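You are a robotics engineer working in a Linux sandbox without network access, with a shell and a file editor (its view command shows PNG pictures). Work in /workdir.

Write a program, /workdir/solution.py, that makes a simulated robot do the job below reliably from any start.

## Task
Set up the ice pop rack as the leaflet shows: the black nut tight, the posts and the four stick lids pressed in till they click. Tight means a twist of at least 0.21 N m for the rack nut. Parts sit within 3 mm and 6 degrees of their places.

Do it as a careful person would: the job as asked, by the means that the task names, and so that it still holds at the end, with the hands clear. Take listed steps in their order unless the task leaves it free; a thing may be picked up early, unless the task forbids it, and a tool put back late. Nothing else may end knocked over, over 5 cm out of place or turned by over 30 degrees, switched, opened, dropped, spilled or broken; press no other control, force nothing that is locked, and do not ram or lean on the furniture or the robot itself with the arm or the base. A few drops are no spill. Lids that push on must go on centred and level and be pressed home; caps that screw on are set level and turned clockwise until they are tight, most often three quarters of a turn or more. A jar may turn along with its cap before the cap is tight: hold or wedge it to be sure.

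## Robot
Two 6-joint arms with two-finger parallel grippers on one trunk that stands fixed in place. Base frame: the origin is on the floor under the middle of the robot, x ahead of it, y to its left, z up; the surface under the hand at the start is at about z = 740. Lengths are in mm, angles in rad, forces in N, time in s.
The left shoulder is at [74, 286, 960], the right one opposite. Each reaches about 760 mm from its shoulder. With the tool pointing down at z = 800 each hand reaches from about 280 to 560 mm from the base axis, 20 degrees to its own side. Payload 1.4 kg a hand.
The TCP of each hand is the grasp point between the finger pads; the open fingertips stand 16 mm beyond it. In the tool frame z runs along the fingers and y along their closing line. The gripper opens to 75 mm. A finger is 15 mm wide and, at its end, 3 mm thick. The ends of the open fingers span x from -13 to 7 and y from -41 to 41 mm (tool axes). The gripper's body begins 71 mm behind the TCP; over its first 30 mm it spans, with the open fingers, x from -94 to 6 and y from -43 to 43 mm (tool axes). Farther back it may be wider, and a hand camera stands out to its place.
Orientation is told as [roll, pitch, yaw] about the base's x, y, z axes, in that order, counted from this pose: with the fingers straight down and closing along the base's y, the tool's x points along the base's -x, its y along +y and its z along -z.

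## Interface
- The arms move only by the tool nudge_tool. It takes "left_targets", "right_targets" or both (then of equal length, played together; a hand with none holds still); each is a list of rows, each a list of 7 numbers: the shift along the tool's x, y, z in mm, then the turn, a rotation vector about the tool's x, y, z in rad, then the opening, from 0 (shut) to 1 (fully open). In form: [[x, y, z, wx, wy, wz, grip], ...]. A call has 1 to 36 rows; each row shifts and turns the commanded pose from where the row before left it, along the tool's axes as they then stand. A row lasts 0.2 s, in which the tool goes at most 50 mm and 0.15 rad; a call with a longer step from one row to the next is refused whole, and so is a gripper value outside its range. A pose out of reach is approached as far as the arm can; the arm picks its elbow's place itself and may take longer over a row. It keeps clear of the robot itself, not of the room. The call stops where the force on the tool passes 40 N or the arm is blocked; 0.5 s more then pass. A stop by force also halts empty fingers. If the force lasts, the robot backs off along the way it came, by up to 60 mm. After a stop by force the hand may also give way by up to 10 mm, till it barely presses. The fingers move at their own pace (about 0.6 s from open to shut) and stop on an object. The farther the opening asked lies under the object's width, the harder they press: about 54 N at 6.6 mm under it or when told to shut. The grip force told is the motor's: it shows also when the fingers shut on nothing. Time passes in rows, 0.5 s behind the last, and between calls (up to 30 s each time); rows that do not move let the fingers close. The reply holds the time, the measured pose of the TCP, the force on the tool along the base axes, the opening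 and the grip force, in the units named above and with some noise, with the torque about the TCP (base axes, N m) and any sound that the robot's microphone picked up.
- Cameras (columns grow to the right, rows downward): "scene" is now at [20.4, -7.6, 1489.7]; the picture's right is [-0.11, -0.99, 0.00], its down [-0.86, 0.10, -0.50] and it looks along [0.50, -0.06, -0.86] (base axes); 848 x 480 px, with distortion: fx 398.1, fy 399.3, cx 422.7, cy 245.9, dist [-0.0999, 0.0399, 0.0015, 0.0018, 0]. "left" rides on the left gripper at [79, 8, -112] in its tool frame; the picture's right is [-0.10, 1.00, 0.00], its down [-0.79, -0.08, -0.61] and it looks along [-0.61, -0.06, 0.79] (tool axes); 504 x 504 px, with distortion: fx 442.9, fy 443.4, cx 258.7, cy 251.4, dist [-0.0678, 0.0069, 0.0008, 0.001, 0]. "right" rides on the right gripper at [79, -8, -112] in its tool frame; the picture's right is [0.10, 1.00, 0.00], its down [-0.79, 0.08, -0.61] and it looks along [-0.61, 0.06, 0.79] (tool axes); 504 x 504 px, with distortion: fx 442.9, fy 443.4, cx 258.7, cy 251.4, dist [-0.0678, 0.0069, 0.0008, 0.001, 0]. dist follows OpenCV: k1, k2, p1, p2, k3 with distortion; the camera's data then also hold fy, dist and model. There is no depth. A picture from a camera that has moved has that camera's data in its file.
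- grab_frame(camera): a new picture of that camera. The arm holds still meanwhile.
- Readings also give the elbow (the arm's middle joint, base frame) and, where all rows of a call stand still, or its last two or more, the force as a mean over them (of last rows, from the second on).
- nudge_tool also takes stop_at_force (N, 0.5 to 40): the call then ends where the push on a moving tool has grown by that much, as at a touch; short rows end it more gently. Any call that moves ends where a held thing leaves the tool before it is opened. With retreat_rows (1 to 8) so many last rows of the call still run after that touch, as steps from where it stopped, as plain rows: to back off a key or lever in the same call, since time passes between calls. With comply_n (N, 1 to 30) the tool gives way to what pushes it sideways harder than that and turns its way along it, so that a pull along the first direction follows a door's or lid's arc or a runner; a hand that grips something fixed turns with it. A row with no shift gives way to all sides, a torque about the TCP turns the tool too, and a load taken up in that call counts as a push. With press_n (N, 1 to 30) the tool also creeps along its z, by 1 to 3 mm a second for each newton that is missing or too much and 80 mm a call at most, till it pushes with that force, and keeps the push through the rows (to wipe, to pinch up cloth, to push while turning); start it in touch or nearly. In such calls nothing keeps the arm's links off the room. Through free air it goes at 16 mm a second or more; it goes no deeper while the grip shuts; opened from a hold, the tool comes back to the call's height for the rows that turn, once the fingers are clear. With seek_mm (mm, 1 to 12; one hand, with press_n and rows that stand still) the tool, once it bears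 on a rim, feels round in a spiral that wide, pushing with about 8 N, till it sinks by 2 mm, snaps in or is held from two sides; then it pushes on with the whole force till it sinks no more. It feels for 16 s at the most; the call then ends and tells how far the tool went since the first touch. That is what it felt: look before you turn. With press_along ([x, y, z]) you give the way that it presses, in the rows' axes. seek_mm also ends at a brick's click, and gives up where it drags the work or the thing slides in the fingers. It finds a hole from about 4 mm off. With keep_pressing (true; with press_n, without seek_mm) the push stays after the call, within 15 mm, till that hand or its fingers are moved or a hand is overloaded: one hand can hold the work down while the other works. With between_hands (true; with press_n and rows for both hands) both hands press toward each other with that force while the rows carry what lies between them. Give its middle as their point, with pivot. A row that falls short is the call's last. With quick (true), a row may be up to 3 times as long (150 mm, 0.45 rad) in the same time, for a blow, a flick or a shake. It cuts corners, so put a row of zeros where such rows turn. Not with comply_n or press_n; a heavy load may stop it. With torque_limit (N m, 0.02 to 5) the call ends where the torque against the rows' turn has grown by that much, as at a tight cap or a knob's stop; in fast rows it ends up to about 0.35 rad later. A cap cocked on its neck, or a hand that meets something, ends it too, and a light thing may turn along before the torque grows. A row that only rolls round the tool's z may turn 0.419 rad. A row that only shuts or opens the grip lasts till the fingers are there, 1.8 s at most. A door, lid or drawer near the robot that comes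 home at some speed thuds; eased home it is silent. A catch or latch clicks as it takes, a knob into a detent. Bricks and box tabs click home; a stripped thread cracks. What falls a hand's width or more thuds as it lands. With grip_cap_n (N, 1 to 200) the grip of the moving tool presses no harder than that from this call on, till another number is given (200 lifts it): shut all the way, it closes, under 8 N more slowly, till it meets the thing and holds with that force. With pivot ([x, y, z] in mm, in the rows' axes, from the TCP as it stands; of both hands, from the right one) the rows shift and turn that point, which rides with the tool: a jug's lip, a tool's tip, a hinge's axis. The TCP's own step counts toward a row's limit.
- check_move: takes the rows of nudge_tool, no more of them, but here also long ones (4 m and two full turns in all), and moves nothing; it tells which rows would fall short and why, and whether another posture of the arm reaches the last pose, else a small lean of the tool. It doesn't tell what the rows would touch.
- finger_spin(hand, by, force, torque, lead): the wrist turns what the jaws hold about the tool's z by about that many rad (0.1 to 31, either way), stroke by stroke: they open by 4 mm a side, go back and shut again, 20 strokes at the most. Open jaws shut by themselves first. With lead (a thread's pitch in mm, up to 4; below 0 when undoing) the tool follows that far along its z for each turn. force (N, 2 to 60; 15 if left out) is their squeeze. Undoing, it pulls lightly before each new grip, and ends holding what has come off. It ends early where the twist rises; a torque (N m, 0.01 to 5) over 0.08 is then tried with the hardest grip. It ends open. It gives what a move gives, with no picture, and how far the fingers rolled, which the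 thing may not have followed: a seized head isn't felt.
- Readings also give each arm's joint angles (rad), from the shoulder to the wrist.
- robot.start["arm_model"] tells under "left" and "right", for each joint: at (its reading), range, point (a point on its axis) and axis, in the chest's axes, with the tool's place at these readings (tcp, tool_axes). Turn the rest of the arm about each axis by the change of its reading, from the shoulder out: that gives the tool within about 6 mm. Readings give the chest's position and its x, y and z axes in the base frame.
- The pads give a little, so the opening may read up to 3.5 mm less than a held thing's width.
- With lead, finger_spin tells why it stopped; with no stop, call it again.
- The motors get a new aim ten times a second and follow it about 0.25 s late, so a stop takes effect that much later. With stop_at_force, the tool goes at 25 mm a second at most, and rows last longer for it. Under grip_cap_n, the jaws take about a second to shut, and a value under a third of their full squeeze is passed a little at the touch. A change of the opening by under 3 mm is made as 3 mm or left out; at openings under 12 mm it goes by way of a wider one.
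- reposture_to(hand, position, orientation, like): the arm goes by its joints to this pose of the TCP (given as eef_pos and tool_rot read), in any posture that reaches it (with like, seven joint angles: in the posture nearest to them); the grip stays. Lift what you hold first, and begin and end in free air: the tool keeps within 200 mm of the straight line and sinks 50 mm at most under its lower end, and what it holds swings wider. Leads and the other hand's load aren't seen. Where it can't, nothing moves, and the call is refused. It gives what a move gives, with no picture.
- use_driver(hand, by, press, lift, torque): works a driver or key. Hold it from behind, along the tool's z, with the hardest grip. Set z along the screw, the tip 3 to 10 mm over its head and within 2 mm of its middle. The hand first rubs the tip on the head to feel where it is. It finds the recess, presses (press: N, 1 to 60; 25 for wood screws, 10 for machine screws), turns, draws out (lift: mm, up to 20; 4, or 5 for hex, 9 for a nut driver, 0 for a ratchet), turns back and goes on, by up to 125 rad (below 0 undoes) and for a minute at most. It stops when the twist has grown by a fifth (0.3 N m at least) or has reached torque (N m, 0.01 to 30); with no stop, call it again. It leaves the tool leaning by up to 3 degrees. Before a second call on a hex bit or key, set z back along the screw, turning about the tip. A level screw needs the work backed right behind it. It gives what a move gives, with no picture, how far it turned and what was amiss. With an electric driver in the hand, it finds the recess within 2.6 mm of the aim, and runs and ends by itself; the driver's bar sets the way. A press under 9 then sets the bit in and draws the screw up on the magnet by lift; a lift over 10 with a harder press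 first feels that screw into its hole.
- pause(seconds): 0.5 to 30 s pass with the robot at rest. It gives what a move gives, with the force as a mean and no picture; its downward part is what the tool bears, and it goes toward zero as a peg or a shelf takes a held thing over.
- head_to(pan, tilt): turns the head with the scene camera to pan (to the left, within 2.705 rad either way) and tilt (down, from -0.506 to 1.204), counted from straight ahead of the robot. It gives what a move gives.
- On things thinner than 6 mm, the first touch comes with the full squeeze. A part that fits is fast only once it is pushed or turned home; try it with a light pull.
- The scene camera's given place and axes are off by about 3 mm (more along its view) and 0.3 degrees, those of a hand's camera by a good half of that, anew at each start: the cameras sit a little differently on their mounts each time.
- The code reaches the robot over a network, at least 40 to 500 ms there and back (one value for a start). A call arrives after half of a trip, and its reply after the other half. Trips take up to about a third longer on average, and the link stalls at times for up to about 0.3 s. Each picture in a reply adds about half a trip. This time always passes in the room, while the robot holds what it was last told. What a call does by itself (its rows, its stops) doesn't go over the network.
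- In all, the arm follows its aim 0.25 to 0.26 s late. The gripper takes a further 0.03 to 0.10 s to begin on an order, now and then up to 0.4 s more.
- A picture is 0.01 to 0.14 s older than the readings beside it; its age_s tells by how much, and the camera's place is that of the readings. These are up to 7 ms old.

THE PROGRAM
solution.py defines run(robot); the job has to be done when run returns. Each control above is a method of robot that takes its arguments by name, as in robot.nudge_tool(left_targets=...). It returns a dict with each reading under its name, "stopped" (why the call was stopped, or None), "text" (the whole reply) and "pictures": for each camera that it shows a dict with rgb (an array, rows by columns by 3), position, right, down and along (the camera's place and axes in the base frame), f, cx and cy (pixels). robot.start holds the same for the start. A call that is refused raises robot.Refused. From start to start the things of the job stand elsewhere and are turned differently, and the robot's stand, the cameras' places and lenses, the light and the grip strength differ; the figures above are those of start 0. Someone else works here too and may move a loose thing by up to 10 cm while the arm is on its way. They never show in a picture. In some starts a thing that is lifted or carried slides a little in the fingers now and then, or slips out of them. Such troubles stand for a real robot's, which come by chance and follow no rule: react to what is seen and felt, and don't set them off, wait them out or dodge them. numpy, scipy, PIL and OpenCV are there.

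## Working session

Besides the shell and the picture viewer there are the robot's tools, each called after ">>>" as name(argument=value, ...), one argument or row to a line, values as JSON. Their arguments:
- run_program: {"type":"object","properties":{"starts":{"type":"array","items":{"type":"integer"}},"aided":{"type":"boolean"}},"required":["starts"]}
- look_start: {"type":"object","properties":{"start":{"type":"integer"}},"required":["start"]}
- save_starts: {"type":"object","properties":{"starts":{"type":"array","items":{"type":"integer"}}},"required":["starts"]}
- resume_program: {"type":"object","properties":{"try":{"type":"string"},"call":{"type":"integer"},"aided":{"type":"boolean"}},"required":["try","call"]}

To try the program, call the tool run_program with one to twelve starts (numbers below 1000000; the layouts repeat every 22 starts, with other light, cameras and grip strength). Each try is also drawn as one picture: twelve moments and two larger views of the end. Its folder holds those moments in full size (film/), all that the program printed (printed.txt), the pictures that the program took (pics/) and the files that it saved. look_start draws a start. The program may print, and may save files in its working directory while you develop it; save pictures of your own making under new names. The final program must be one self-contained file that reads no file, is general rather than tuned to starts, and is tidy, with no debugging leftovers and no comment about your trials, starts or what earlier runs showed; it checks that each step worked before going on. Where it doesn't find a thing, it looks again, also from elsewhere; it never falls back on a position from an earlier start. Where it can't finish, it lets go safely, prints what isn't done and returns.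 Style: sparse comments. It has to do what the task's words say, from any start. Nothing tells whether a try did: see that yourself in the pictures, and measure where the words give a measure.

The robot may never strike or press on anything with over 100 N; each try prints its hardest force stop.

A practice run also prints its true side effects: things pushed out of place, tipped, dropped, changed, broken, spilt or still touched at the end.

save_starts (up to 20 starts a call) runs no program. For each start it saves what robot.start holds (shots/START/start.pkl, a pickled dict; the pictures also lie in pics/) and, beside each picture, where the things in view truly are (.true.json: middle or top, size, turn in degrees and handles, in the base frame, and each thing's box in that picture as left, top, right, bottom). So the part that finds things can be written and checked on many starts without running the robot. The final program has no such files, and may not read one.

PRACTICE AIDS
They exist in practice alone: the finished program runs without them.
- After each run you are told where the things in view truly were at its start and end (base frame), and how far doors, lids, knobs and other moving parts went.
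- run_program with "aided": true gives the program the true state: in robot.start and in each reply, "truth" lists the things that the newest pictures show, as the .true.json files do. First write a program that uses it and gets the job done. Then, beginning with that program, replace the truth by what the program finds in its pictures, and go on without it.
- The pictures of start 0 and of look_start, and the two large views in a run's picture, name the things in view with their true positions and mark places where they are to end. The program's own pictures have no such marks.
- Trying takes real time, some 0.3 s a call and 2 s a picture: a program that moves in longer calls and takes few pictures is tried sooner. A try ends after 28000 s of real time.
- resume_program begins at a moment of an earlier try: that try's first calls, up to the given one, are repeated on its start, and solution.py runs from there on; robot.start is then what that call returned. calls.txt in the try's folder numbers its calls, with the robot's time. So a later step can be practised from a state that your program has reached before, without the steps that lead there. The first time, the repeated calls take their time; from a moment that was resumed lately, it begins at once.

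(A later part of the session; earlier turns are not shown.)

>>> run_program(
  starts=[0,1,2,3],
)

```text
start 0: the program ran to its end; ended at 976 s after 538 calls; force stops 0; side effects: none; picture: runs/013_start0/film.png
truly, at the start (base frame, mm): mold plate middle [564.0, -135.0, 756.0], turned -105.0 degrees; round pop mold middle [316.0, 114.0, 784.0], turned -27.0 degrees; round pop mold middle [506.0, 364.0, 784.0], turned -160.0 degrees; flat pop mold middle [623.0, 93.0, 784.0], turned -115.0 degrees; rack post middle [345.0, 265.0, 793.0], turned -90.0 degrees; rack post middle [345.0, 215.0, 793.0], turned -90.0 degrees; rack nut middle [300.0, -69.0, 751.0], turned -73.0 degrees; round stick lid middle [514.0, -555.0, 763.0], turned -112.0 degrees; flat stick lid middle [403.0, -340.0, 766.0], turned 90.0 degrees; flat stick lid middle [268.0, -371.0, 758.0], turned 10.0 degrees; rack base middle [420.0, -100.0, 793.0], turned -90.0 degrees; mold board middle [425.0, 215.0, 755.0], turned -90.0 degrees; plate rest middle [564.0, -135.0, 747.0], turned -105.0 degrees; lid board middle [425.0, -415.0, 773.0], turned -90.0 degrees
truly, at the end (base frame, mm): mold plate middle [420.0, -100.0, 831.0], turned -90.0 degrees; round pop mold middle [421.0, -154.0, 801.0], turned -64.0 degrees; round pop mold middle [421.0, -45.0, 801.0], turned 159.0 degrees; flat pop mold middle [420.0, -203.0, 801.0], turned -90.0 degrees; flat pop mold middle [420.0, 3.0, 801.0], turned -91.0 degrees; rack post middle [420.0, 41.0, 794.0], turned -120.0 degrees; rack post middle [420.0, -243.0, 794.0], turned 179.0 degrees; rack nut middle [420.0, -101.0, 844.0], turned -132.0 degrees; round stick lid middle [274.0, -69.0, 763.0], turned 143.0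 degrees; round stick lid middle [421.0, -45.0, 840.0], turned 99.0 degrees; flat stick lid middle [403.0, -340.0, 766.0], turned 90.0 degrees; flat stick lid middle [268.0, -371.0, 758.0], turned 10.0 degrees; lid board middle [425.0, -415.0, 773.0], turned -90.0 degrees; mold board middle [425.0, 215.0, 755.0], turned -90.0 degrees
Not done: round lid, round lid, flat lid, flat lid (a round lid was not found).

start 1: the program ran to its end; ended at 1151 s after 634 calls; force stops 0; side effects: none; picture: runs/013_start1/film.png
truly, at the start (base frame, mm): mold plate middle [555.0, -50.0, 756.0], turned -90.0 degrees; round pop mold middle [292.0, 161.0, 784.0], turned -115.0 degrees; round pop mold middle [441.0, 392.0, 784.0], turned 92.0 degrees; flat pop mold middle [623.0, 214.0, 784.0], turned -77.0 degrees; flat pop mold middle [381.0, 386.0, 784.0], turned 171.0 degrees; rack post middle [345.0, 315.0, 793.0], turned -90.0 degrees; rack post middle [345.0, 265.0, 793.0], turned -90.0 degrees; rack nut middle [310.0, 414.0, 751.0], turned 39.0 degrees; round stick lid middle [260.0, -248.0, 763.0], turned -77.0 degrees; flat stick lid middle [545.0, -239.0, 758.0], turned 146.0 degrees; flat stick lid middle [336.0, -265.0, 758.0], turned 61.0 degrees; rack base middle [420.0, -50.0, 793.0], turned -90.0 degrees; mold board middle [425.0, 265.0, 755.0], turned -90.0 degrees; plate rest middle [555.0, -50.0, 747.0], turned -90.0 degrees; lid board middle [425.0, -365.0, 773.0], turned -90.0 degrees
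truly, at the end (base frame, mm): mold plate middle [420.0, -50.0, 831.0], turned -90.0 degrees; round pop mold middle [421.0, 3.0, 801.0], turned -147.0 degrees; round pop mold middle [420.0, -105.0, 801.0], turned 8.0 degrees; flat pop mold middle [420.0, 53.0, 801.0], turned -90.0 degrees; flat pop mold middle [420.0, -153.0, 801.0], turned 91.0 degrees; rack post middle [420.0, -192.0, 794.0], turned -79.0 degrees; rack post middle [420.0, 92.0, 794.0], turned -120.0 degrees; rack nut middle [420.0, -50.0, 844.0], turned -52.0 degrees; round stick lid middle [421.0, 3.0, 839.0], turned 146.0 degrees; round stick lid middle [420.0, -105.0, 839.0], turned 149.0 degrees; flat stick lid middle [420.0, 53.0, 839.0], turned -90.0 degrees; flat stick lid middle [420.0, -153.0, 839.0], turned 91.0 degrees; lid board middle [425.0, -365.0, 773.0], turned -90.0 degrees; mold board middle [425.0, 265.0, 755.0], turned -90.0 degrees

start 2: the program ran to its end; ended at 1081 s after 582 calls; force stops 0; side effects: none; picture: runs/013_start2/film.png
truly, at the start (base frame, mm): mold plate middle [559.0, -5.0, 756.0], turned -94.0 degrees; round pop mold middle [293.0, 175.0, 784.0], turned 78.0 degrees; round pop mold middle [299.0, 16.0, 784.0], turned -139.0 degrees; flat pop mold middle [450.0, 154.0, 784.0], turned -160.0 degrees; flat pop mold middle [548.0, 411.0, 784.0], turned -99.0 degrees; rack post middle [345.0, 315.0, 793.0], turned -90.0 degrees; rack post middle [345.0, 265.0, 793.0], turned -90.0 degrees; rack nut middle [420.0, 396.0, 751.0], turned 149.0 degrees; round stick lid middle [631.0, -383.0, 757.0], turned 14.0 degrees; round stick lid middle [400.0, -489.0, 762.0], turned -180.0 degrees; flat stick lid middle [448.0, -286.0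, 758.0], turned 161.0 degrees; flat stick lid middle [577.0, -471.0, 758.0], turned 27.0 degrees; rack base middle [420.0, -50.0, 793.0], turned -90.0 degrees; mold board middle [425.0, 265.0, 755.0], turned -90.0 degrees; plate rest middle [559.0, -5.0, 747.0], turned -94.0 degrees; lid board middle [491.0, -375.0, 773.0], turned -80.0 degrees
truly, at the end (base frame, mm): mold plate middle [420.0, -50.0, 830.0], turned -90.0 degrees; round pop mold middle [420.0, 3.0, 801.0], turned 57.0 degrees; round pop mold middle [420.0, -104.0, 801.0], turned 177.0 degrees; flat pop mold middle [419.0, -153.0, 801.0], turned -90.0 degrees; flat pop mold middle [420.0, 52.0, 801.0], turned 90.0 degrees; rack post middle [420.0, -192.0, 794.0], turned -120.0 degrees; rack post middle [420.0, 92.0, 794.0], turned -135.0 degrees; rack nut middle [420.0, -50.0, 844.0], turned 49.0 degrees; round stick lid middle [420.0, 3.0, 839.0], turned 137.0 degrees; round stick lid middle [420.0, -104.0, 839.0], turned 130.0 degrees; flat stick lid middle [420.0, 52.0, 839.0], turned -90.0 degrees; flat stick lid middle [419.0, -153.0, 839.0], turned 90.0 degrees; lid board middle [491.0, -375.0, 773.0], turned -80.0 degrees; mold board middle [425.0, 265.0, 755.0], turned -90.0 degrees

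start 3: the program ran to its end; ended at 1159 s after 560 calls; force stops 0; side effects: none; picture: runs/013_start3/film.png
truly, at the start (base frame, mm): mold plate middle [477.0, -75.0, 756.0], turned -89.0 degrees; round pop mold middle [452.0, 160.0, 784.0], turned -85.0 degrees; round pop mold middle [269.0, 128.0, 784.0], turned 107.0 degrees; flat pop mold middle [493.0, 371.0, 792.0], turned -103.0 degrees; flat pop mold middle [256.0, -96.0, 784.0], turned -115.0 degrees; rack post middle [318.0, 369.0, 793.0], turned -94.0 degrees; rack post middle [315.0, 319.0, 793.0], turned -94.0 degrees; rack nut middle [231.0, 273.0, 751.0], turned 13.0 degrees; round stick lid middle [389.0, -271.0, 761.0], turned -140.0 degrees; round stick lid middle [567.0, -304.0, 763.0], turned -55.0 degrees; flat stick lid middle [298.0, -486.0, 758.0], turned -170.0 degrees; flat stick lid middle [270.0, -172.0, 758.0], turned 178.0 degrees; mold board middle [395.0, 313.0, 755.0], turned -94.0 degrees; rack base middle [370.0, -50.0, 793.0], turned -90.0 degrees; plate rest middle [477.0, -75.0, 747.0], turned -89.0 degrees; lid board middle [375.0, -365.0, 773.0], turned -90.0 degrees
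truly, at the end (base frame, mm): mold plate middle [370.0, -49.0, 831.0], turned -90.0 degrees; round pop mold middle [369.0, 6.0, 801.0], turned -117.0 degrees; round pop mold middle [369.0, -103.0, 801.0], turned 76.0 degrees; flat pop mold middle [369.0, 54.0, 801.0], turned 90.0 degrees; flat pop mold middle [370.0, -152.0, 801.0], turned -90.0 degrees; rack post middle [370.0, 92.0, 794.0], turned -151.0 degrees; rack post middle [370.0, -192.0, 794.0], turned 165.0 degrees; rack nut middle [370.0, -50.0, 844.0], turned 20.0 degrees; round stick lid middle [369.0, -103.0, 839.0], turned 166.0 degrees; round stick lid middle [369.0, 6.0, 839.0], turned 139.0 degrees; flat stick lid middle [369.0, 54.0, 839.0], turned -91.0 degrees; flat stick lid middle [370.0, -152.0, 839.0], turned 90.0 degrees; lid board middle [376.0, -365.0, 773.0], turned -90.0 degrees; mold board middle [395.0, 313.0, 755.0], turned -94.0 degrees
```

```bash
cd /workdir; ls runs | tail -20; wc -l src/* solution.py
```

```text
010_start6
010_start7
010_start8
010_start9
011_start12
011_start13
011_start14
011_start15
011_start16
011_start17
011_start18
011_start19
012_start0
012_start1
012_start2
012_start3
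013_start0
013_start1
013_start2
013_start3
   178 src/a_geometry.py
   208 src/b_shapes.py
   188 src/c_arm.py
   106 src/d_space.py
   259 src/e_view.py
   362 src/f_world.py
   258 src/g_plan.py
   450 src/h_job.py
  2110 solution.py
  4119 total
```

```bash
cd /workdir; cat src/h_job.py
```

```text
# ---------------------------------------------------------------- the job

BOARDS = ("base", "mold board", "lid board", "plate")
WHOLE_TABLE = np.transpose(lattice(np.arange(200.0, 760, 40), np.arange(-660.0, 640, 40), [TABLE + 10]))
TOUCH, HARDEST = 10, 35
NUT_LEAD, NUT_TWIST = 1.25, 0.3


def vantages(arm, space, rng):
    """Random free postures in which the camera looks down, and the camera's poses."""
    q = rng.uniform([-0.9, -0.5, 0.6, -0.6, 0.5, -1.9], [1.1, 1.1, 2.5, 1.45, 2.64, 1.9], (5000, 6))
    eyes = arm.frames(q)[:, 6] @ arm.eye()
    keep = (eyes[:, Z, :3] @ [0, -0.15, 1] < -0.65) & (eyes[:, Z, 3] > 900)
    keep[keep] = space.gap(arm.balls(q[keep], hand_balls(OPEN)), 25) > 25
    return q[keep], eyes[keep]


def sight(arm, eyes, points, space):
    """How well each camera pose shows each point, from 0 to 1."""
    local = apply(inv(eyes), points)
    seen = lookup(clear_pixels(arm, OPEN, 22), project(arm.lens, local))
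    e, p = np.nonzero(seen)
    seen[e, p] = space.in_sight(points[p], eyes[e, :3, 3])
    distance = norm(local, axis=-1)
    steepness = (eyes[:, None, Z, 3] - points[:, Z]) / distance
    return seen * np.minimum(330 / distance, 1) * np.clip(2.5 * steepness - 1, 0, 1)


def pecks(kind):
    """Small offsets at which a part feels for an opening."""
    k = np.arange(10)
    radius, turn = 1.2 * np.sqrt(k), rad(0.45 if kind == "plate" else 1.5) * ((k + 1) // 2) * (-1) ** k
    return shift(radius * np.cos(2.4 * k), radius * np.sin(2.4 * k)) @ spin(Z, turn * (not is_round(kind)))


class Job:
    def __init__(self, robot):
        self.world = World(robot)
        self.seated, self.taboo, self.searches = [], [], {}

    # ------------------------------------------------------------ moving

    def drive(self, arm, q):
        if not arm.held:
            arm.opening = OPEN
        route = self.world.space().route(arm, q, arm.hand(), self.world.rng)
        if route is None:
            raise Setback(f"the {arm.name} arm finds no free way")
        if not arm.travel(route):
            raise Setback(f"the {arm.name} arm was stopped: {arm.stopped}")

    def park(self, but=None):
        for arm in self.world.arms:
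            if arm is not but and norm(arm.q - PARKED) > 0.3:
                self.drive(arm, PARKED)

    def go(self, arm, q):
        self.park(arm)
        self.drive(arm, q)

    def withdraw(self, arm):
        """Backs the hand out along its fingers, or lifts what it holds."""
        tool = arm.tool()
        goals = (shift(z=np.arange(90.0, 0, -10)) @ tool if arm.held else tool @ shift(z=np.arange(-APPROACH, 0, 10)))
        for goal in goals[slack(arm.rough_joints(goals)) > 0.04][:1]:
            arm.slide(goal, 15)

    # ------------------------------------------------------------ finding

    def scan(self, points, count):
        """Takes the pictures that show the points best."""
        world = self.world
        points = points[np.hypot(points[:, X] - 60, np.abs(points[:, Y]) - 300) < 690]
        free = world.space(least=TABLE + 115)
        scene = world.space() if world.things else Space(robot_heights())
        pools = [vantages(arm, free, world.rng) for arm in world.arms]
        shown = [sight(arm, eyes, points, scene) for arm, (_, eyes) in zip(world.arms, pools)]
        middle = (np.abs(points[:, X] - 440) < 130) & (np.abs(points[:, Y] + 50) < 230)
        need, chosen, views = np.ones(len(points)), ([], []), []
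        for k in range(count):
            gains = [s @ need for s in shown]
            if k < 2 and not world.things:
                gains = [s @ (need * middle) * (k == a) for a, s in enumerate(shown)]
            a = np.argmax([gain.max() for gain in gains])
            chosen[a].append(pools[a][0][gains[a].argmax()])
            need *= 1 - np.minimum(1.2 * shown[a][gains[a].argmax()], 0.85)
        for arm, postures in zip(world.arms, chosen):
            while postures:
                self.go(arm, postures.pop(0))
                views.append(world.look(arm))
                postures.sort(key=lambda q: norm(q - arm.q))
        return views

    def survey(self):
        world, views = self.world, []
        for count in (12, 8, 8):
            views += self.scan(WHOLE_TABLE, count)
            world.find("base", views)
            if world.things:
                break
        else:
            raise Setback("the base was not found")
        for kind in BOARDS[1:]:
            world.find(kind, views)
        world.digest(views, [thing for thing in world.things if thing.kind in BOARDS])
        for kind in (*list(TINTS)[1:], "post"):
            world.find(kind, views)
        world.map_scenery(views)

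    def wanted(self, kind):
        return COUNTS.get(kind, 1) - sum(seated == kind for seated, _ in self.seated)

    def search(self, kind, rounds):
        """Looks for missing things of a kind, first near where one was lost and then all over the table."""
        world = self.world
        while len(world.all(kind)) < self.wanted(kind) and self.searches.get(kind, 0) < rounds:
            done = self.searches[kind] = self.searches.get(kind, 0) + 1
            points, count = WHOLE_TABLE, 10
            if kind in world.lost and done < 3:
                points, count = points[norm((points - world.lost[kind])[:, :2], axis=1) < 140 * done], 2 * done
            world.find(kind, self.scan(points, count))
        if len(world.all(kind)) >= self.wanted(kind):
            self.searches[kind] = 0

    # ------------------------------------------------------------ handling

    def inspect(self, arm):
        """Looks at the part in the hand and at what lies around."""
        thing = arm.held
        self.world.look(arm)
        if not arm.held or arm.width < arm.held_width - 5:
            raise Setback(f"the {thing.kind} is no longer in the hand")

    def pick(self, plan):
        world, arm, thing, planned = self.world, plan.arm, plan.thing, plan.tool()
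        self.go(arm, arm.joints(planned @ shift(z=-APPROACH)))
        world.confirm(world.look(arm), thing)
        distance, angle = apart(planned, plan.tool())
        if thing not in world.things or distance > 8 or angle > rad(10):
            raise Setback(f"the {thing.kind} lies otherwise than expected")
        tool, space, width = plan.tool(), world.space([thing]), plan.width + 12 * (plan.skew > 0)
        gaps = [space.gap(arm.balls(arm.joints(tool), hand_balls(width + play)), 0) for play in (7, 18)]
        if gaps[0] < -2:
            raise Setback(f"something stands too close to the {thing.kind}")
        opening = max(width + (14 if gaps[1] > min(gaps[0] - 1, 2) else 7), 12)
        self.taboo.append((arm, tool))
        arm.grip(opening)
        arm.reach(tool @ shift(z=-APPROACH), 10, 3.5)
        arm.reach(tool @ shift(z=-20), 10, 1.8)
        arm.slide(tool, 5, stop_at_force=TOUCH)
        if apart(arm.tool(), tool)[0] > 4:
            raise Setback(f"the fingers do not get round the {thing.kind}")
        arm.grip(0)
        if not -5 < arm.width - plan.width < 3:
            arm.grip(opening)
            world.lose(thing)
            raise Setback(f"the fingers missed the {thing.kind}")
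        self.taboo.pop()
        lift = HOVER if plan.berths[0].holds(thing) else plan.lift()
        world.attach(arm, thing, plan.grasp)
        arm.slide(shift(z=lift) @ arm.tool(), 12)
        self.inspect(arm)

    def put(self, plan):
        """Takes the held part to its next berth; True if that is its seat."""
        arm, thing = plan.arm, plan.thing
        berth, final = plan.berth_for()
        if not berth.holds(thing):
            if plan.berths[0].holds(thing):
                self.withdraw(arm)
            self.go(arm, arm.joints(shift(z=berth.hover) @ berth.pose @ inv(thing.pose)))
        self.taboo.append((arm, berth.pose @ inv(thing.pose)))
        arm.heard = ""
        self.lower(arm, berth, final and thing.kind in CLICKING)
        self.taboo.pop()
        arm.relax()
        arm.grip(max(plan.width + 8, 12))
        sunk = SEATS[thing.kind].drop * (berth.host is self.world.rack) * (thing.kind != "nut")
        self.world.detach(arm, shift(z=-sunk) @ berth.pose, berth.host)
        self.withdraw(arm)
        return final

    def lower(self, arm, berth, click):
        """Feeds the held part into a berth, opening by opening."""
        thing = arm.held

        def over(height):
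            return shift(z=height) @ berth.pose @ peck @ inv(thing.pose)

        def height():
            return thing.middle()[Z] - apply(berth.pose, thing.shape.middle)[Z]

        for gate in berth.gates:
            peck = np.eye(4)
            if height() > gate + HOVER + 15:
                arm.slide(over(gate + HOVER), 5, stop_at_force=TOUCH)
            for _ in range(3 * (height() > gate + 5)):
                self.inspect(arm)
                distance, angle = apart(arm.tool(), over(gate + HOVER))
                if distance < 6 and angle < rad(3):
                    break
                arm.reach(over(gate + HOVER), 12, 2)
            for k, peck in enumerate(pecks(thing.kind)):
                if k in (1, 5):
                    self.inspect(arm)
                arm.reach(over(gate + 3), 8, 1.2)
                arm.slide(over(max(gate - 7, -2)), 4, stop_at_force=TOUCH)
                if height() < gate - 2.5 or not berth.host:
                    break
                arm.relax()
            else:
                raise Setback(f"the {thing.kind} does not go in")
            if berth.host:
                self.world.loosen(berth.host, BUMPED)
        if height() > 1 and gate > 5:
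            arm.slide(over(-1), 5, stop_at_force=TOUCH)
        if height() > berth.stall:
            raise Setback(f"the {thing.kind} sticks on its way in")
        if click and not self.press(arm):
            raise Setback(f"the {thing.kind} does not click")

    def press(self, arm):
        """Pushes straight down, harder and harder, until it clicks."""
        start = arm.tool()
        for _ in range(12):
            if "snap" in arm.heard or arm.force[Z] > HARDEST - 3 or apart(start, arm.tool())[0] > 14:
                break
            more = np.r_[0.5 * arm.force[:2], -min(7, HARDEST - arm.force[Z])]
            aim = solve(arm.side, arm.command) + arm.yielding(arm.q, more)
            if not arm.play(paced(straight(arm.command, chain(arm.side, aim)[6]), 6)):
                break
        arm.relax()
        return "snap" in arm.heard

    def set_down(self, arm):
        """Lays whatever the hand holds on a free place of the table."""
        thing, space = arm.held, self.world.space()
        turns, pitches = lattice(np.arange(12) * np.pi / 6, rad(np.arange(-80, 41, 10)))
        tools = spin(Z, turns) @ spin(Y, pitches) @ DOWN
        middles, balls = apply(tools @ thing.pose, thing.shape.middle), carry(tools, arm.hand())
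        rises = 2 - (balls[..., Z] - balls[..., 3]).min(-1)
        tools = shift(-middles[:, X], -middles[:, Y], rises) @ tools
        spots = free_spots(self.world, space, thing.shape.radius + 10)
        spots = spots[np.argsort(norm(spots - thing.middle(), axis=1))[:40]]
        tools = (shift(*spots.T)[:, None] @ tools).reshape(-1, 4, 4)
        costs = rate(arm, space, tools, arm.width, 40) + np.tile(middles[:, Z] + rises, len(spots)) / 5
        if np.isfinite(costs.min(initial=np.inf)):
            self.go(arm, arm.joints(shift(z=40) @ tools[costs.argmin()]))
            arm.slide(tools[costs.argmin()], 5, stop_at_force=TOUCH)
        self.let_go(arm)

    def let_go(self, arm):
        self.world.lose(arm.held)
        arm.grip(arm.width + 14)

    def recover(self):
        """Brings the hands back into free air, empty."""
        for arm in self.world.arms:
            if arm.held and arm.width < arm.held_width - 5:
                self.let_go(arm)
            if arm.held:
                self.withdraw(arm)
                self.set_down(arm)
            if self.world.space().gap(arm.balls(arm.q, hand_balls(OPEN)), 3) < 25:
                self.withdraw(arm)

    def hop(self, plan):
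        self.pick(plan)
        try:
            return self.put(plan)
        except Setback:
            if not plan.arm.held or plan.arm.width < plan.arm.held_width - 5:
                raise
            self.withdraw(plan.arm)
            self.inspect(plan.arm)
            return self.put(plan)

    # ------------------------------------------------------------ the nut

    def longest_stroke(self, nut):
        """The arm that can turn the nut farthest in one go, and its tool's poses over the nut."""
        space, turns, strokes = self.world.space([nut]), -np.arange(0, 4 * np.pi, 0.035), []
        for arm in self.world.arms:
            for pitch in rad([0, -15, -25, -35, -45, -55]):
                poses = pinch(turns, 15, pitch, 7)
                free = rate(arm, space, self.world.rack.pose @ shift(z=96) @ poses, 29, 0, 17) < 0.9
                edges = np.flatnonzero(np.diff(np.r_[0, free, 0]))
                strokes += [(min(0.035 * (b - a), 3) + 1.5 * pitch, arm, poses[a:b]) for a, b in edges.reshape(-1, 2)]
        if not strokes:
            raise Setback("the nut is out of reach")
        return max(strokes, key=lambda stroke: stroke[0])[1:]

    def screw(self, nut):
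        """Turns the nut down the stud stroke by stroke, and makes it tight."""
        world, (arm, poses), seat = self.world, self.longest_stroke(nut), SEATS["nut"].z

        def tools(poses, lower=0.0):
            return world.rack.pose @ shift(z=height - lower) @ poses

        def nearest():
            return apart(arm.tool(), tools(poses))[1].argmin()

        def turn(poses, lower, **options):
            return arm.play([arm.command_for(tool) for tool in tools(poses, lower)], **options)

        height = nut.pose[Z, 3] - world.rack.pose[Z, 3]
        self.go(arm, arm.joints(tools(poses[0]) @ shift(z=-APPROACH)))
        world.look(arm)
        arm.grip(46)
        for _ in range(int(70 / (0.035 * len(poses))) + 3):
            arm.reach(tools(poses[0]), 12, 2)
            arm.grip(0, 8)
            free = turn(poses[3::4], 1.5, torque_limit=0.15)
            k = nearest()
            height = max(height - NUT_LEAD * 0.035 * k / (2 * np.pi), seat)
            arm.grip(46)
            turn(poses[max(k - 2, 0)::-4], 0)
            if not free and self.tighten(arm, tools(poses[0], 2.5)):
                break
        self.withdraw(arm)
        world.reset(nut, world.rack.pose @ shift(z=height), ROUGHLY, world.rack)
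        return arm

    def tighten(self, arm, tool):
        """Turns the nut slowly in a firm grip; True if the twist rose to its mark."""
        arm.reach(shift(z=2.5) @ tool, 12, 2)
        arm.grip(0)
        axis = apply(self.world.rack.pose, np.zeros(3))
        turns = [about(axis, spin(Z, -angle)) @ tool for angle in np.arange(36) * 0.012]
        tight = not arm.play([arm.command_for(turned) for turned in turns], torque_limit=NUT_TWIST)
        arm.grip(46)
        return tight

    # ------------------------------------------------------------ the leaflet's steps

    def open_seats(self, kind):
        return [x for x in SEATS[kind].xs if (kind, x) not in self.seated]

    def plan(self, thing, x, aside=False):
        rack, kind = self.world.rack, thing.kind
        spare = [seat_berth(rack, kind, at, 2 if at == x else 3) for at in self.open_seats(kind) if at != x or kind in CLICKING]
        spare = [berth for berth in spare if not self.world.in_the_way(thing.shape, berth.pose, thing)]
        return Plan(self.world, thing, self.taboo).solve(seat_berth(rack, kind, x), spare, aside)

    def put_aside(self, things):
        """Moves the first of the parts that can be moved to a free place; True if there was one."""
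        for thing in things:
            plan = self.plan(thing, SEATS[thing.kind].xs[0], True)
            if np.isfinite(plan.cost):
                self.hop(plan)
                return True
        return False

    def cramped(self):
        """The parts that can be fetched well now, but not once the rack is full."""
        near = [thing for thing in self.world.things if thing.kind in TINTS and thing.kind != "post"
                and norm(thing.middle() - self.world.rack.middle()) < 330]
        return [thing for thing in near if Plan(self.world, thing, [], True).picks.min()
                > max(6, Plan(self.world, thing, []).picks.min() + 3)]

    def make_room(self):
        world = self.world
        for _ in range(6):
            if not self.put_aside(world.in_the_way(SHAPES["base"], world.rack.pose, None) or self.cramped()):
                break

    def choose(self, kind):
        """The next part and seat: a part that is in a seat already, else the best part for the worst seat."""
        things, seats = self.world.all(kind), self.open_seats(kind)
        for x in seats:
            for thing in things:
                if seat_berth(self.world.rack, kind, x).holds(thing):
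                    return thing, x
        if len(things) == len(seats) == 1:
            return things[0], seats[0]
        best = {x: min((self.plan(thing, x).cost, k) for k, thing in enumerate(things)) for x in seats}
        x = max(seats, key=best.get)
        return things[best[x][1]], x

    def fetch(self, thing, x):
        """Takes a part to its seat, by as many hops as it needs."""
        world, goal = self.world, seat_berth(self.world.rack, thing.kind, x)
        for _ in range(8):
            if thing not in world.things:
                break
            blockers = world.in_the_way(thing.shape, goal.pose, thing)
            if thing.kind == "plate":
                blockers += world.in_the_way(thing.shape, thing.pose, thing)
            if self.put_aside(blockers):
                continue
            plan = self.plan(thing, x)
            if np.isfinite(plan.cost):
                if self.hop(plan):
                    return plan.arm
            elif not self.put_aside(world.neighbours(thing)):
                break
        raise Setback(f"the {thing.kind} cannot be brought to its place")

    def install(self, kind):
        world = self.world
        for other in (*BOARDS[1:], *TINTS):
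            self.search(other, 5 if other == kind else 2)
        if not world.all(kind):
            raise Setback(f"a {kind} was not found")
        thing, x = self.choose(kind)
        if kind != "nut" or not seat_berth(world.rack, kind, x).holds(thing):
            arm = self.fetch(thing, x)
        if kind == "nut":
            arm = self.screw(thing)
        world.look(arm)
        miss = offset(thing.shape, world.rack.pose @ shift(x, 0, SEATS[kind].z), thing.pose)
        if thing not in world.things or norm(miss[:3]) > 3.5 or lean(thing.pose) > rad(6):
            raise Setback(f"the {kind} does not sit right")
        self.seated.append((kind, x))
        world.forget(thing)
        world.rack.shape = world.shapes["base"] = rack_shape(self.seated)

    def persist(self, step, *args):
        """Tries a step again after each setback, a number of times."""
        for attempts_left in range(9, -1, -1):
            try:
                self.recover()
                return step(*args)
            except Setback:
                if not attempts_left:
                    raise

    def work(self):
        self.survey()
        self.persist(self.make_room)
        for kind, seat in SEATS.items():
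            for _ in seat.xs:
                self.persist(self.install, kind)

    def leave(self):
        self.recover()
        self.park()


def run(robot):
    job = Job(robot)
    try:
        job.work()
    except (Setback, robot.Refused) as reason:
        undone = [kind for kind in SEATS for _ in job.open_seats(kind)]
        print(f"Not done: {', '.join(undone)} ({reason}).")
    try:
        job.persist(job.leave)
    except (Setback, robot.Refused) as reason:
        print(f"The arms are not parked ({reason}).")
```

```bash
cd /workdir; cat src/a_geometry.py src/b_shapes.py
```

```text
"""Sets up the ice pop rack: posts, plate, nut, molds and lids, in the leaflet's order.

The hand cameras find the parts by fitting their shapes to edges; the same fits calibrate the arms.
Lengths are in mm, angles in rad, poses are 4 x 4 matrices.
"""

import heapq
from collections import namedtuple
from functools import cache, cached_property

import cv2
import numpy as np
from scipy.linalg import block_diag
from scipy.spatial.transform import Rotation

TABLE = 740.0
DOWN = np.diag([-1.0, 1.0, -1.0, 1.0])
X, Y, Z = range(3)
rad = np.radians
norm = np.linalg.norm


class Setback(Exception):
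    """A step did not work and has to be planned again."""


# ---------------------------------------------------------------- poses


def identity(shape):
    return np.broadcast_to(np.eye(4), shape + (4, 4)).copy()


def spin(axis, angle):
    m = identity(np.shape(angle))
    i, j = (axis + 1) % 3, (axis + 2) % 3
    m[..., i, i] = m[..., j, j] = np.cos(angle)
    m[..., j, i] = np.sin(angle)
    m[..., i, j] = -m[..., j, i]
    return m


def shift(x=0.0, y=0.0, z=0.0):
    m = identity(np.broadcast(x, y, z).shape)
    m[..., X, 3], m[..., Y, 3], m[..., Z, 3] = x, y, z
    return m


def inv(m):
    out = identity(m.shape[:-2])
    out[..., :3, :3] = np.swapaxes(m[..., :3, :3], -1, -2)
    out[..., :3, 3:] = -out[..., :3, :3] @ m[..., :3, 3:]
    return out


def apply(m, points):
    if np.ndim(points) == 1:
        return m[..., :3, :3] @ points + m[..., :3, 3]
    return points @ np.swapaxes(m[..., :3, :3], -1, -2) + m[..., None, :3, 3]


def twist(v):
    """The pose with shift v[:3] and rotation vector v[3:]."""
    v = np.array(v, float)
    m = identity(v.shape[:-1])
    m[..., :3, :3] = Rotation.from_rotvec(v[..., 3:]).as_matrix()
    m[..., :3, 3] = v[..., :3]
    return m


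def untwist(m):
    return np.concatenate([m[..., :3, 3], Rotation.from_matrix(m[..., :3, :3]).as_rotvec()], -1)


def apart(a, b):
    """Distance and angle between two poses."""
    v = untwist(inv(a) @ b)
    return norm(v[..., :3], axis=-1), norm(v[..., 3:], axis=-1)


def about(point, m):
    return shift(*point) @ m @ shift(*-np.asarray(point))


def unit(v):
    return v / (norm(v, axis=-1, keepdims=True) + 1e-9)


def align(a, b):
    """The least turn that takes the direction a to b."""
    axis = np.cross(a, b)
    return twist([0, 0, 0, *unit(axis) * np.arctan2(norm(axis), np.dot(a, b))])


def heading(m):
    return np.arctan2(m[Y, X], m[X, X])


def lean(m):
    return np.arccos(np.clip(m[..., Z, Z], -1, 1))


def lattice(*axes):
    return [a.ravel() for a in np.meshgrid(*axes, indexing="ij")]


# ---------------------------------------------------------------- arm kinematics

UPPER_ARM, FOREARM, ELBOW_BEND, WRIST_DROP = 264.0, np.hypot(245, 60), np.arctan2(60, 245), 74.0
WRIST = np.array([-44.0, 0.0, -166.3])
JOINT_AXES = (Z, Y, Y, Y, X, Z)
LOW = np.array([-2.2, -1.2, ELBOW_BEND + 0.12, -1.535, 0.035, -2.059])
HIGH = np.array([1.9, 2.059, 2.9, 1.535, 3.106, 2.059])


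def shoulder(side):
    return np.array([60.0, 300.0 * side, 960.0])


def chain(side, q):
    """The frames of the six joints and of the tool."""
    q = np.moveaxis(q, -1, 0)
    links = (
        spin(Z, -side * q[0]),
        shift(x=20) @ spin(Y, q[1]),
        shift(z=UPPER_ARM) @ spin(Y, q[2] - np.pi / 2),
        shift(245, 0, 60) @ spin(Y, q[3] - np.pi / 2),
        shift(z=-WRIST_DROP) @ spin(X, side * (q[4] - np.pi / 2)),
        spin(Z, side * q[5]),
        DOWN @ shift(*-WRIST),
    )
    frames = [shift(*shoulder(side))]
    for link in links:
        frames.append(frames[-1] @ link)
    return np.stack(frames[1:], -3)


def joint_lines(side, frames):
    signs = (-side, 1, 1, 1, side, side)
    axes = np.stack([signs[j] * frames[..., j, :3, a] for j, a in enumerate(JOINT_AXES)], -2)
    return frames[..., :6, :3, 3], axes


def solve(side, pose):
    """Joint angles for tool poses; a pose out of reach gets an elbow angle under its range."""
    w = apply(pose, WRIST) - shoulder(side)
    azimuth = np.arctan2(w[..., Y], w[..., X])
    m = spin(Z, -azimuth) @ pose @ DOWN
    pitch = np.arctan2(m[..., 0, 2], m[..., 2, 2])
    roll = np.arcsin(np.clip(-m[..., 1, 2], -1, 1))
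    yaw = np.arctan2(m[..., 1, 0], m[..., 1, 1])
    x = np.hypot(w[..., X], w[..., Y]) - 20 + WRIST_DROP * np.sin(pitch)
    z = w[..., Z] + WRIST_DROP * np.cos(pitch)
    cosine = (x * x + z * z - UPPER_ARM**2 - FOREARM**2) / (2 * UPPER_ARM * FOREARM)
    elbow = np.arccos(np.clip(cosine, -1, 1))
    q2 = np.arctan2(x, z) - np.arctan2(FOREARM * np.sin(elbow), UPPER_ARM + FOREARM * np.cos(elbow))
    q3 = elbow + ELBOW_BEND - (cosine > 1)
    q4 = (pitch - q2 - q3) % (2 * np.pi) - np.pi
    return np.stack([-side * azimuth, q2, q3, q4, np.pi / 2 + side * roll, side * yaw], -1)


def slack(q):
    return np.minimum(q - LOW, HIGH - q).min(-1)


def gravity_torques(side, q):
    """What the links' weight puts on the joints, in N m."""
    frames = chain(side, q)
    p, axes = joint_lines(side, frames)
    hand = apply(frames[..., 6, :, :], np.array([-35.0, 0, -100]))
    centres = [(p[..., j, :] + p[..., j + 1, :]) / 2 for j in (1, 2, 3)] + [p[..., 4, :], hand]
    torques = np.zeros(np.shape(q))
    for j, (centre, mass) in enumerate(zip(centres, (1.2, 1.0, 0.45, 0.4, 0.8)), 2):
        moment = np.cross(centre[..., None, :] - p, [0, 0, -0.00981 * mass])
        torques[..., :j] += (moment * axes).sum(-1)[..., :j]
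    return torques


# ---------------------------------------------------------------- shapes

RING = 24

# A prism or cone along z; a section is a radius or (half length, half width, corner radius).
Block = namedtuple("Block", "z0 z1 section top x y hole", defaults=(None, 0.0, 0.0, False))


def half_sizes(section):
    return np.array((section,) * 3 if np.isscalar(section) else section, float)


def ring(section):
    a, b, r = half_sizes(section)
    n = RING // 4
    if a == b == r:
        t, a, b, r = (np.arange(n) + 0.5) / n * np.pi / 2, *[r * 1.005] * 3
    else:
        t = np.linspace(0, np.pi / 2, n)
    quarter = np.c_[a - r + r * np.cos(t), b - r + r * np.sin(t)]
    return np.vstack([quarter, quarter[::-1] * [-1, 1], -quarter, quarter[::-1] * [1, -1]])


def moved(blocks, x, z):
    return [b._replace(z0=b.z0 + z, z1=b.z1 + z, x=b.x + x) for b in blocks]


def hole(z0, z1, section, x=0.0, y=0.0):
    return Block(z0, z1, section, None, x, y, True)


def tube(z0, z1, outer, inner, x=0.0, y=0.0):
    return [Block(z0, z1, outer, None, x, y), hole(z0, z1, inner, x, y)]


Outline = namedtuple("Outline", "points tangents middles weights")


class Shape:
    def __init__(self, blocks):
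        self.blocks = blocks
        self.holes = np.array([b.hole for b in blocks])
        self.rings = np.array([
            [np.c_[ring(section) + (b.x, b.y), np.full(RING, z)]
             for z, section in ((b.z0, b.section), (b.z1, b.top or b.section))]
            for b in blocks
        ])
        low, high = self.rings[:, 0], self.rings[:, 1]
        sides = unit(np.cross(np.roll(low + high, -1, 1) - low - high, high - low))
        caps = np.broadcast_to([[0, 0, -1.0], [0, 0, 1.0]], (len(blocks), 2, 3))
        self.normals = np.concatenate([sides, caps], 1)
        self.offsets = np.c_[(sides * low).sum(-1), -low[:, 0, Z], high[:, 0, Z]]
        self.middles = self.rings.mean((1, 2))
        self.radii = norm(self.rings - self.middles[:, None, None], axis=-1).max((1, 2))
        self.hulls = self.rings[~self.holes].reshape(-1, 2 * RING, 3)
        self.corners = self.hulls.reshape(-1, 3)
        self.middle = (self.corners.min(0) + self.corners.max(0)) / 2
        self.radius = norm(self.corners - self.middle, axis=1).max()

    def hides(self, points, eye):
        """Which points the shape hides from the eye."""
        rays = eye - points
        to_middle = self.middles - points[:, None]
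        along = np.maximum(np.einsum("nsk,nk->ns", to_middle, unit(rays)), 0)
        n, s = np.nonzero(((to_middle**2).sum(-1) - along**2 < self.radii**2) & ~self.holes)
        height = np.einsum("mfk,mk->mf", self.normals[s], points[n]) - self.offsets[s] + 0.1
        slope = np.einsum("mfk,mk->mf", self.normals[s], rays[n])
        t = -height / np.where(np.abs(slope) < 1e-9, 1e-9, slope)
        enters = np.where(slope < 0, t, 0).max(1, initial=0)
        hidden = np.zeros(len(points), bool)
        hidden[n[enters < np.where(slope < 0, 1, t).min(1, initial=1)]] = True
        return hidden

    def clearance(self, balls):
        """Roughly how far the balls stay from each solid block."""
        solid = ~self.holes
        heights = np.einsum("sfk,...nk->...nsf", self.normals[solid], balls[..., :3]) - self.offsets[solid]
        return (heights.max(-1) - balls[..., 3:]).min(-2)

    def outline(self, eye, step):
        """Points on the edges that face the eye, step rad apart; creases weigh less than contours."""
        front = self.normals @ eye > self.offsets
        sides, caps, solid = front[:, None, :RING], front[:, RING:, None], ~self.holes[:, None, None]
        rims = np.where(solid, np.where(sides & caps, 0.4, sides | caps), 0.7 * caps)
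        uprights = (sides != np.roll(sides, 1, -1)) & solid
        weights = np.concatenate([rims, uprights], 1)
        starts = np.concatenate([self.rings, self.rings[:, :1]], 1)[weights > 0]
        ends = np.concatenate([np.roll(self.rings, -1, 2), self.rings[:, 1:]], 1)[weights > 0]
        lengths = norm(unit(starts - eye) - unit(ends - eye), axis=1)
        total = np.cumsum(lengths)
        marks = np.arange(step / 2, total[-1], step)
        e = np.searchsorted(total, marks)
        points = ends[e] + (starts - ends)[e] * ((total[e] - marks) / lengths[e])[:, None]
        block = np.nonzero(weights)[0][e]
        middles = np.where(self.holes[block, None], 2 * points - self.rings[block, 1].mean(1), self.middles[block])
        return Outline(points, unit(ends - starts)[e], middles, weights[weights > 0][e])

    @cached_property
    def slices(self):
        """The blocks cut into short pieces."""
        pieces = []
        for low, high in self.rings[~self.holes]:
            cuts = np.linspace(low, high, int((high[0, Z] - low[0, Z]) / 9) + 2)
            pieces += [np.vstack(pair) for pair in zip(cuts, cuts[1:])]
        return np.array(pieces)

    @cached_property
    def balls(self):
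        """Small balls (x, y, z, radius) on the skin."""
        points = []
        for piece in self.slices.reshape(-1, RING, 3):
            for a, b in zip(piece, np.roll(piece, -1, 0)):
                points += list(np.linspace(a, b, int(norm(b - a) / 8) + 1, endpoint=False))
        points = np.array(points)
        points = points[np.unique(np.round(points / 10), axis=0, return_index=True)[1]]
        return np.c_[points, np.full(len(points), 1.0)]


BOTH = (-1, 1)
POST_X, ROUND_X, FLAT_X = 142.0, 54.0, 103.0
BOARD, REST = 7.7, 14.0
HOLDERS = ((0.0, -80.0), (-50.0, -80.0))
TUBES = [(36.0 * s, 48.0 * t) for s in BOTH for t in BOTH]

SHAPES = {kind: Shape(blocks) for kind, blocks in {
    "base": [Block(0, BOARD, (165, 55, 14.4)), Block(BOARD, 88, 7.7), Block(88, 106, 3.9)]
    + [b for s in BOTH for b in tube(BOARD, 21, 12, 6.4, s * POST_X)],
    "plate": tube(0, 5, (156, 28, 8.7), 4.5) + [
        hole(0, 5, section, s * x) for s in BOTH
        for x, section in ((POST_X, 4.9), (ROUND_X, 16.5), (FLAT_X, (11.5, 20.3, 0.3)))],
    "plate rest": [Block(0, 5, (100, 6, 0.3))] + [Block(0, REST, (5, 28, 0.3), x=80 * s) for s in BOTH],
    "mold board": [Block(0, BOARD, (80, 125, 12.4))]
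    + [b for s in BOTH for b in tube(BOARD, 29.6, 19, 15.8, 39 * s, 79.2)]
    + [b for s in BOTH for b in tube(BOARD, 29.6, (14, 23, 0.3), (10, 19, 0.3), 38 * s)]
    + [b for at in HOLDERS for b in tube(BOARD, 19.5, 9.5, 6.5, *at)],
    "lid board": [Block(0, BOARD, (75, 95, 12))] + [b for at in TUBES for b in tube(BOARD, 66, 10.9, 6.3, *at)],
    "post": [Block(0, 11, 5.9), Block(11, 78, 8.8), Block(78, 87.5, 4.4)],
    "nut": tube(0, 5, 9, 4.2) + tube(5, 22, 14.4, 4.2),
    "round mold": [Block(0, 76, 12.5, 16.5), *tube(76, 88, 20, 14)],
    "flat mold": [Block(0, 76, (8, 16.9, 3.5), (11.4, 19.8, 3.5)), *tube(76, 88, (15, 23.7, 5.7), (8.8, 17.6, 0.6))],
    "round lid": [Block(-49.7, 1.2, 3.1), Block(1.2, 7.1, 13), Block(7.1, 10.9, 20.9), Block(10.9, 50, 7)],
    "flat lid": [Block(-49.6, 1.2, (1.5, 5, 0.6)), Block(1.2, 7.1, (7.7, 16.9, 0.6)),
                 Block(7.1, 11, (15.9, 24.8, 6.9)), Block(11, 50.2, (3, 8.9, 1))],
}.items()}

COUNTS = {"post": 2, "plate": 1, "nut": 1, "round mold": 2, "flat mold": 2, "round lid": 2, "flat lid": 2}
TINTS = {"post": "grey", "nut": "black", "round mold": "pink", "flat mold": "teal", "round lid": "yellow",
         "flat lid": "orange"}


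def is_round(kind):
    return np.isscalar(SHAPES[kind].blocks[0].section)


@cache
def rests(kind):
    """The poses in which a part can rest on the plane z = 0."""
    poses = []
    for face in spin(Z, np.array([0.0] if is_round(kind) else [0, np.pi / 2])):
        corners = apply(face, SHAPES[kind].corners)
        profile = cv2.convexHull(np.float32(corners[:, [X, Z]]))[:, 0]
        for a, b in zip(profile, np.roll(profile, -1, 0)):
            if norm(b - a) > 15 and a[0] + b[0] > -0.1:
                pose = spin(Y, np.arctan2(*(b - a)[::-1])) @ face
                poses.append(shift(z=-apply(pose, SHAPES[kind].corners)[:, Z].min()) @ pose)
    return poses


def headings(kind, rest, count):
    """The turns about the vertical that make a resting part look different."""
    turns = np.arange(count) * 2 * np.pi / count
    return turns if abs(rest[Z, Z]) < 0.99 else turns[:1 if is_round(kind) else count // 2]


# A finger from its tip back: z, x of its back edge, thickness. Its front edge is at x = 8.
FINGER = np.array([(16, -7, 3), (10, -13, 4.5), (0, -22, 7), (-20, -40, 12.5), (-38, -65, 18), (-50, -100, 22),
                   (-62, -100, 26)], float)
PAD = np.array([0.0, 0.0, 10.0])


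def finger_balls():
    balls = []
    for z in (14.5, 10, 4, -3, -12, -23, -36, -51):
        back, thickness = (np.interp(-z, -FINGER[:, 0], FINGER[:, k]) for k in (1, 2))
        r = thickness / 2
        count = int((8 - back) / max(7, 2 * r)) + 2
        balls += [(x, r, z, r) for x in np.linspace(back + r, 8 - r, count)]
    return np.array(balls)


FINGER_BALLS = finger_balls()
HAND_BALLS = np.array(
    [(x, y, -74, 12) for x in (-84, -63, -42, -21, -1) for y in (-35, -12, 12, 35)]
    + [(-44, 0, z, 31) for z in (-112, -140, -170)] + [(-80, y, -98, 15) for y in (-18, 18)]
    + [(x, 0, -122, 9) for x in (0, 20, 40, 60)] + [(88, 0, -122, 9)], float)
ARM_BALLS = ((2, (150, 0, 55), 34), (2, (200, 0, 60), 34), (3, (0, 0, 0), 42), (3, (66, 0, -WRIST_DROP), 36))


def hand_balls(width):
    finger = FINGER_BALLS + [0, width / 2, 0, 0]
    return np.vstack([finger, finger * [1, -1, 1, 1], HAND_BALLS])


def carry(pose, balls):
    points = apply(pose, balls[:, :3])
    return np.concatenate([points, np.broadcast_to(balls[:, 3:], points.shape[:-1] + (1,))], -1)
```

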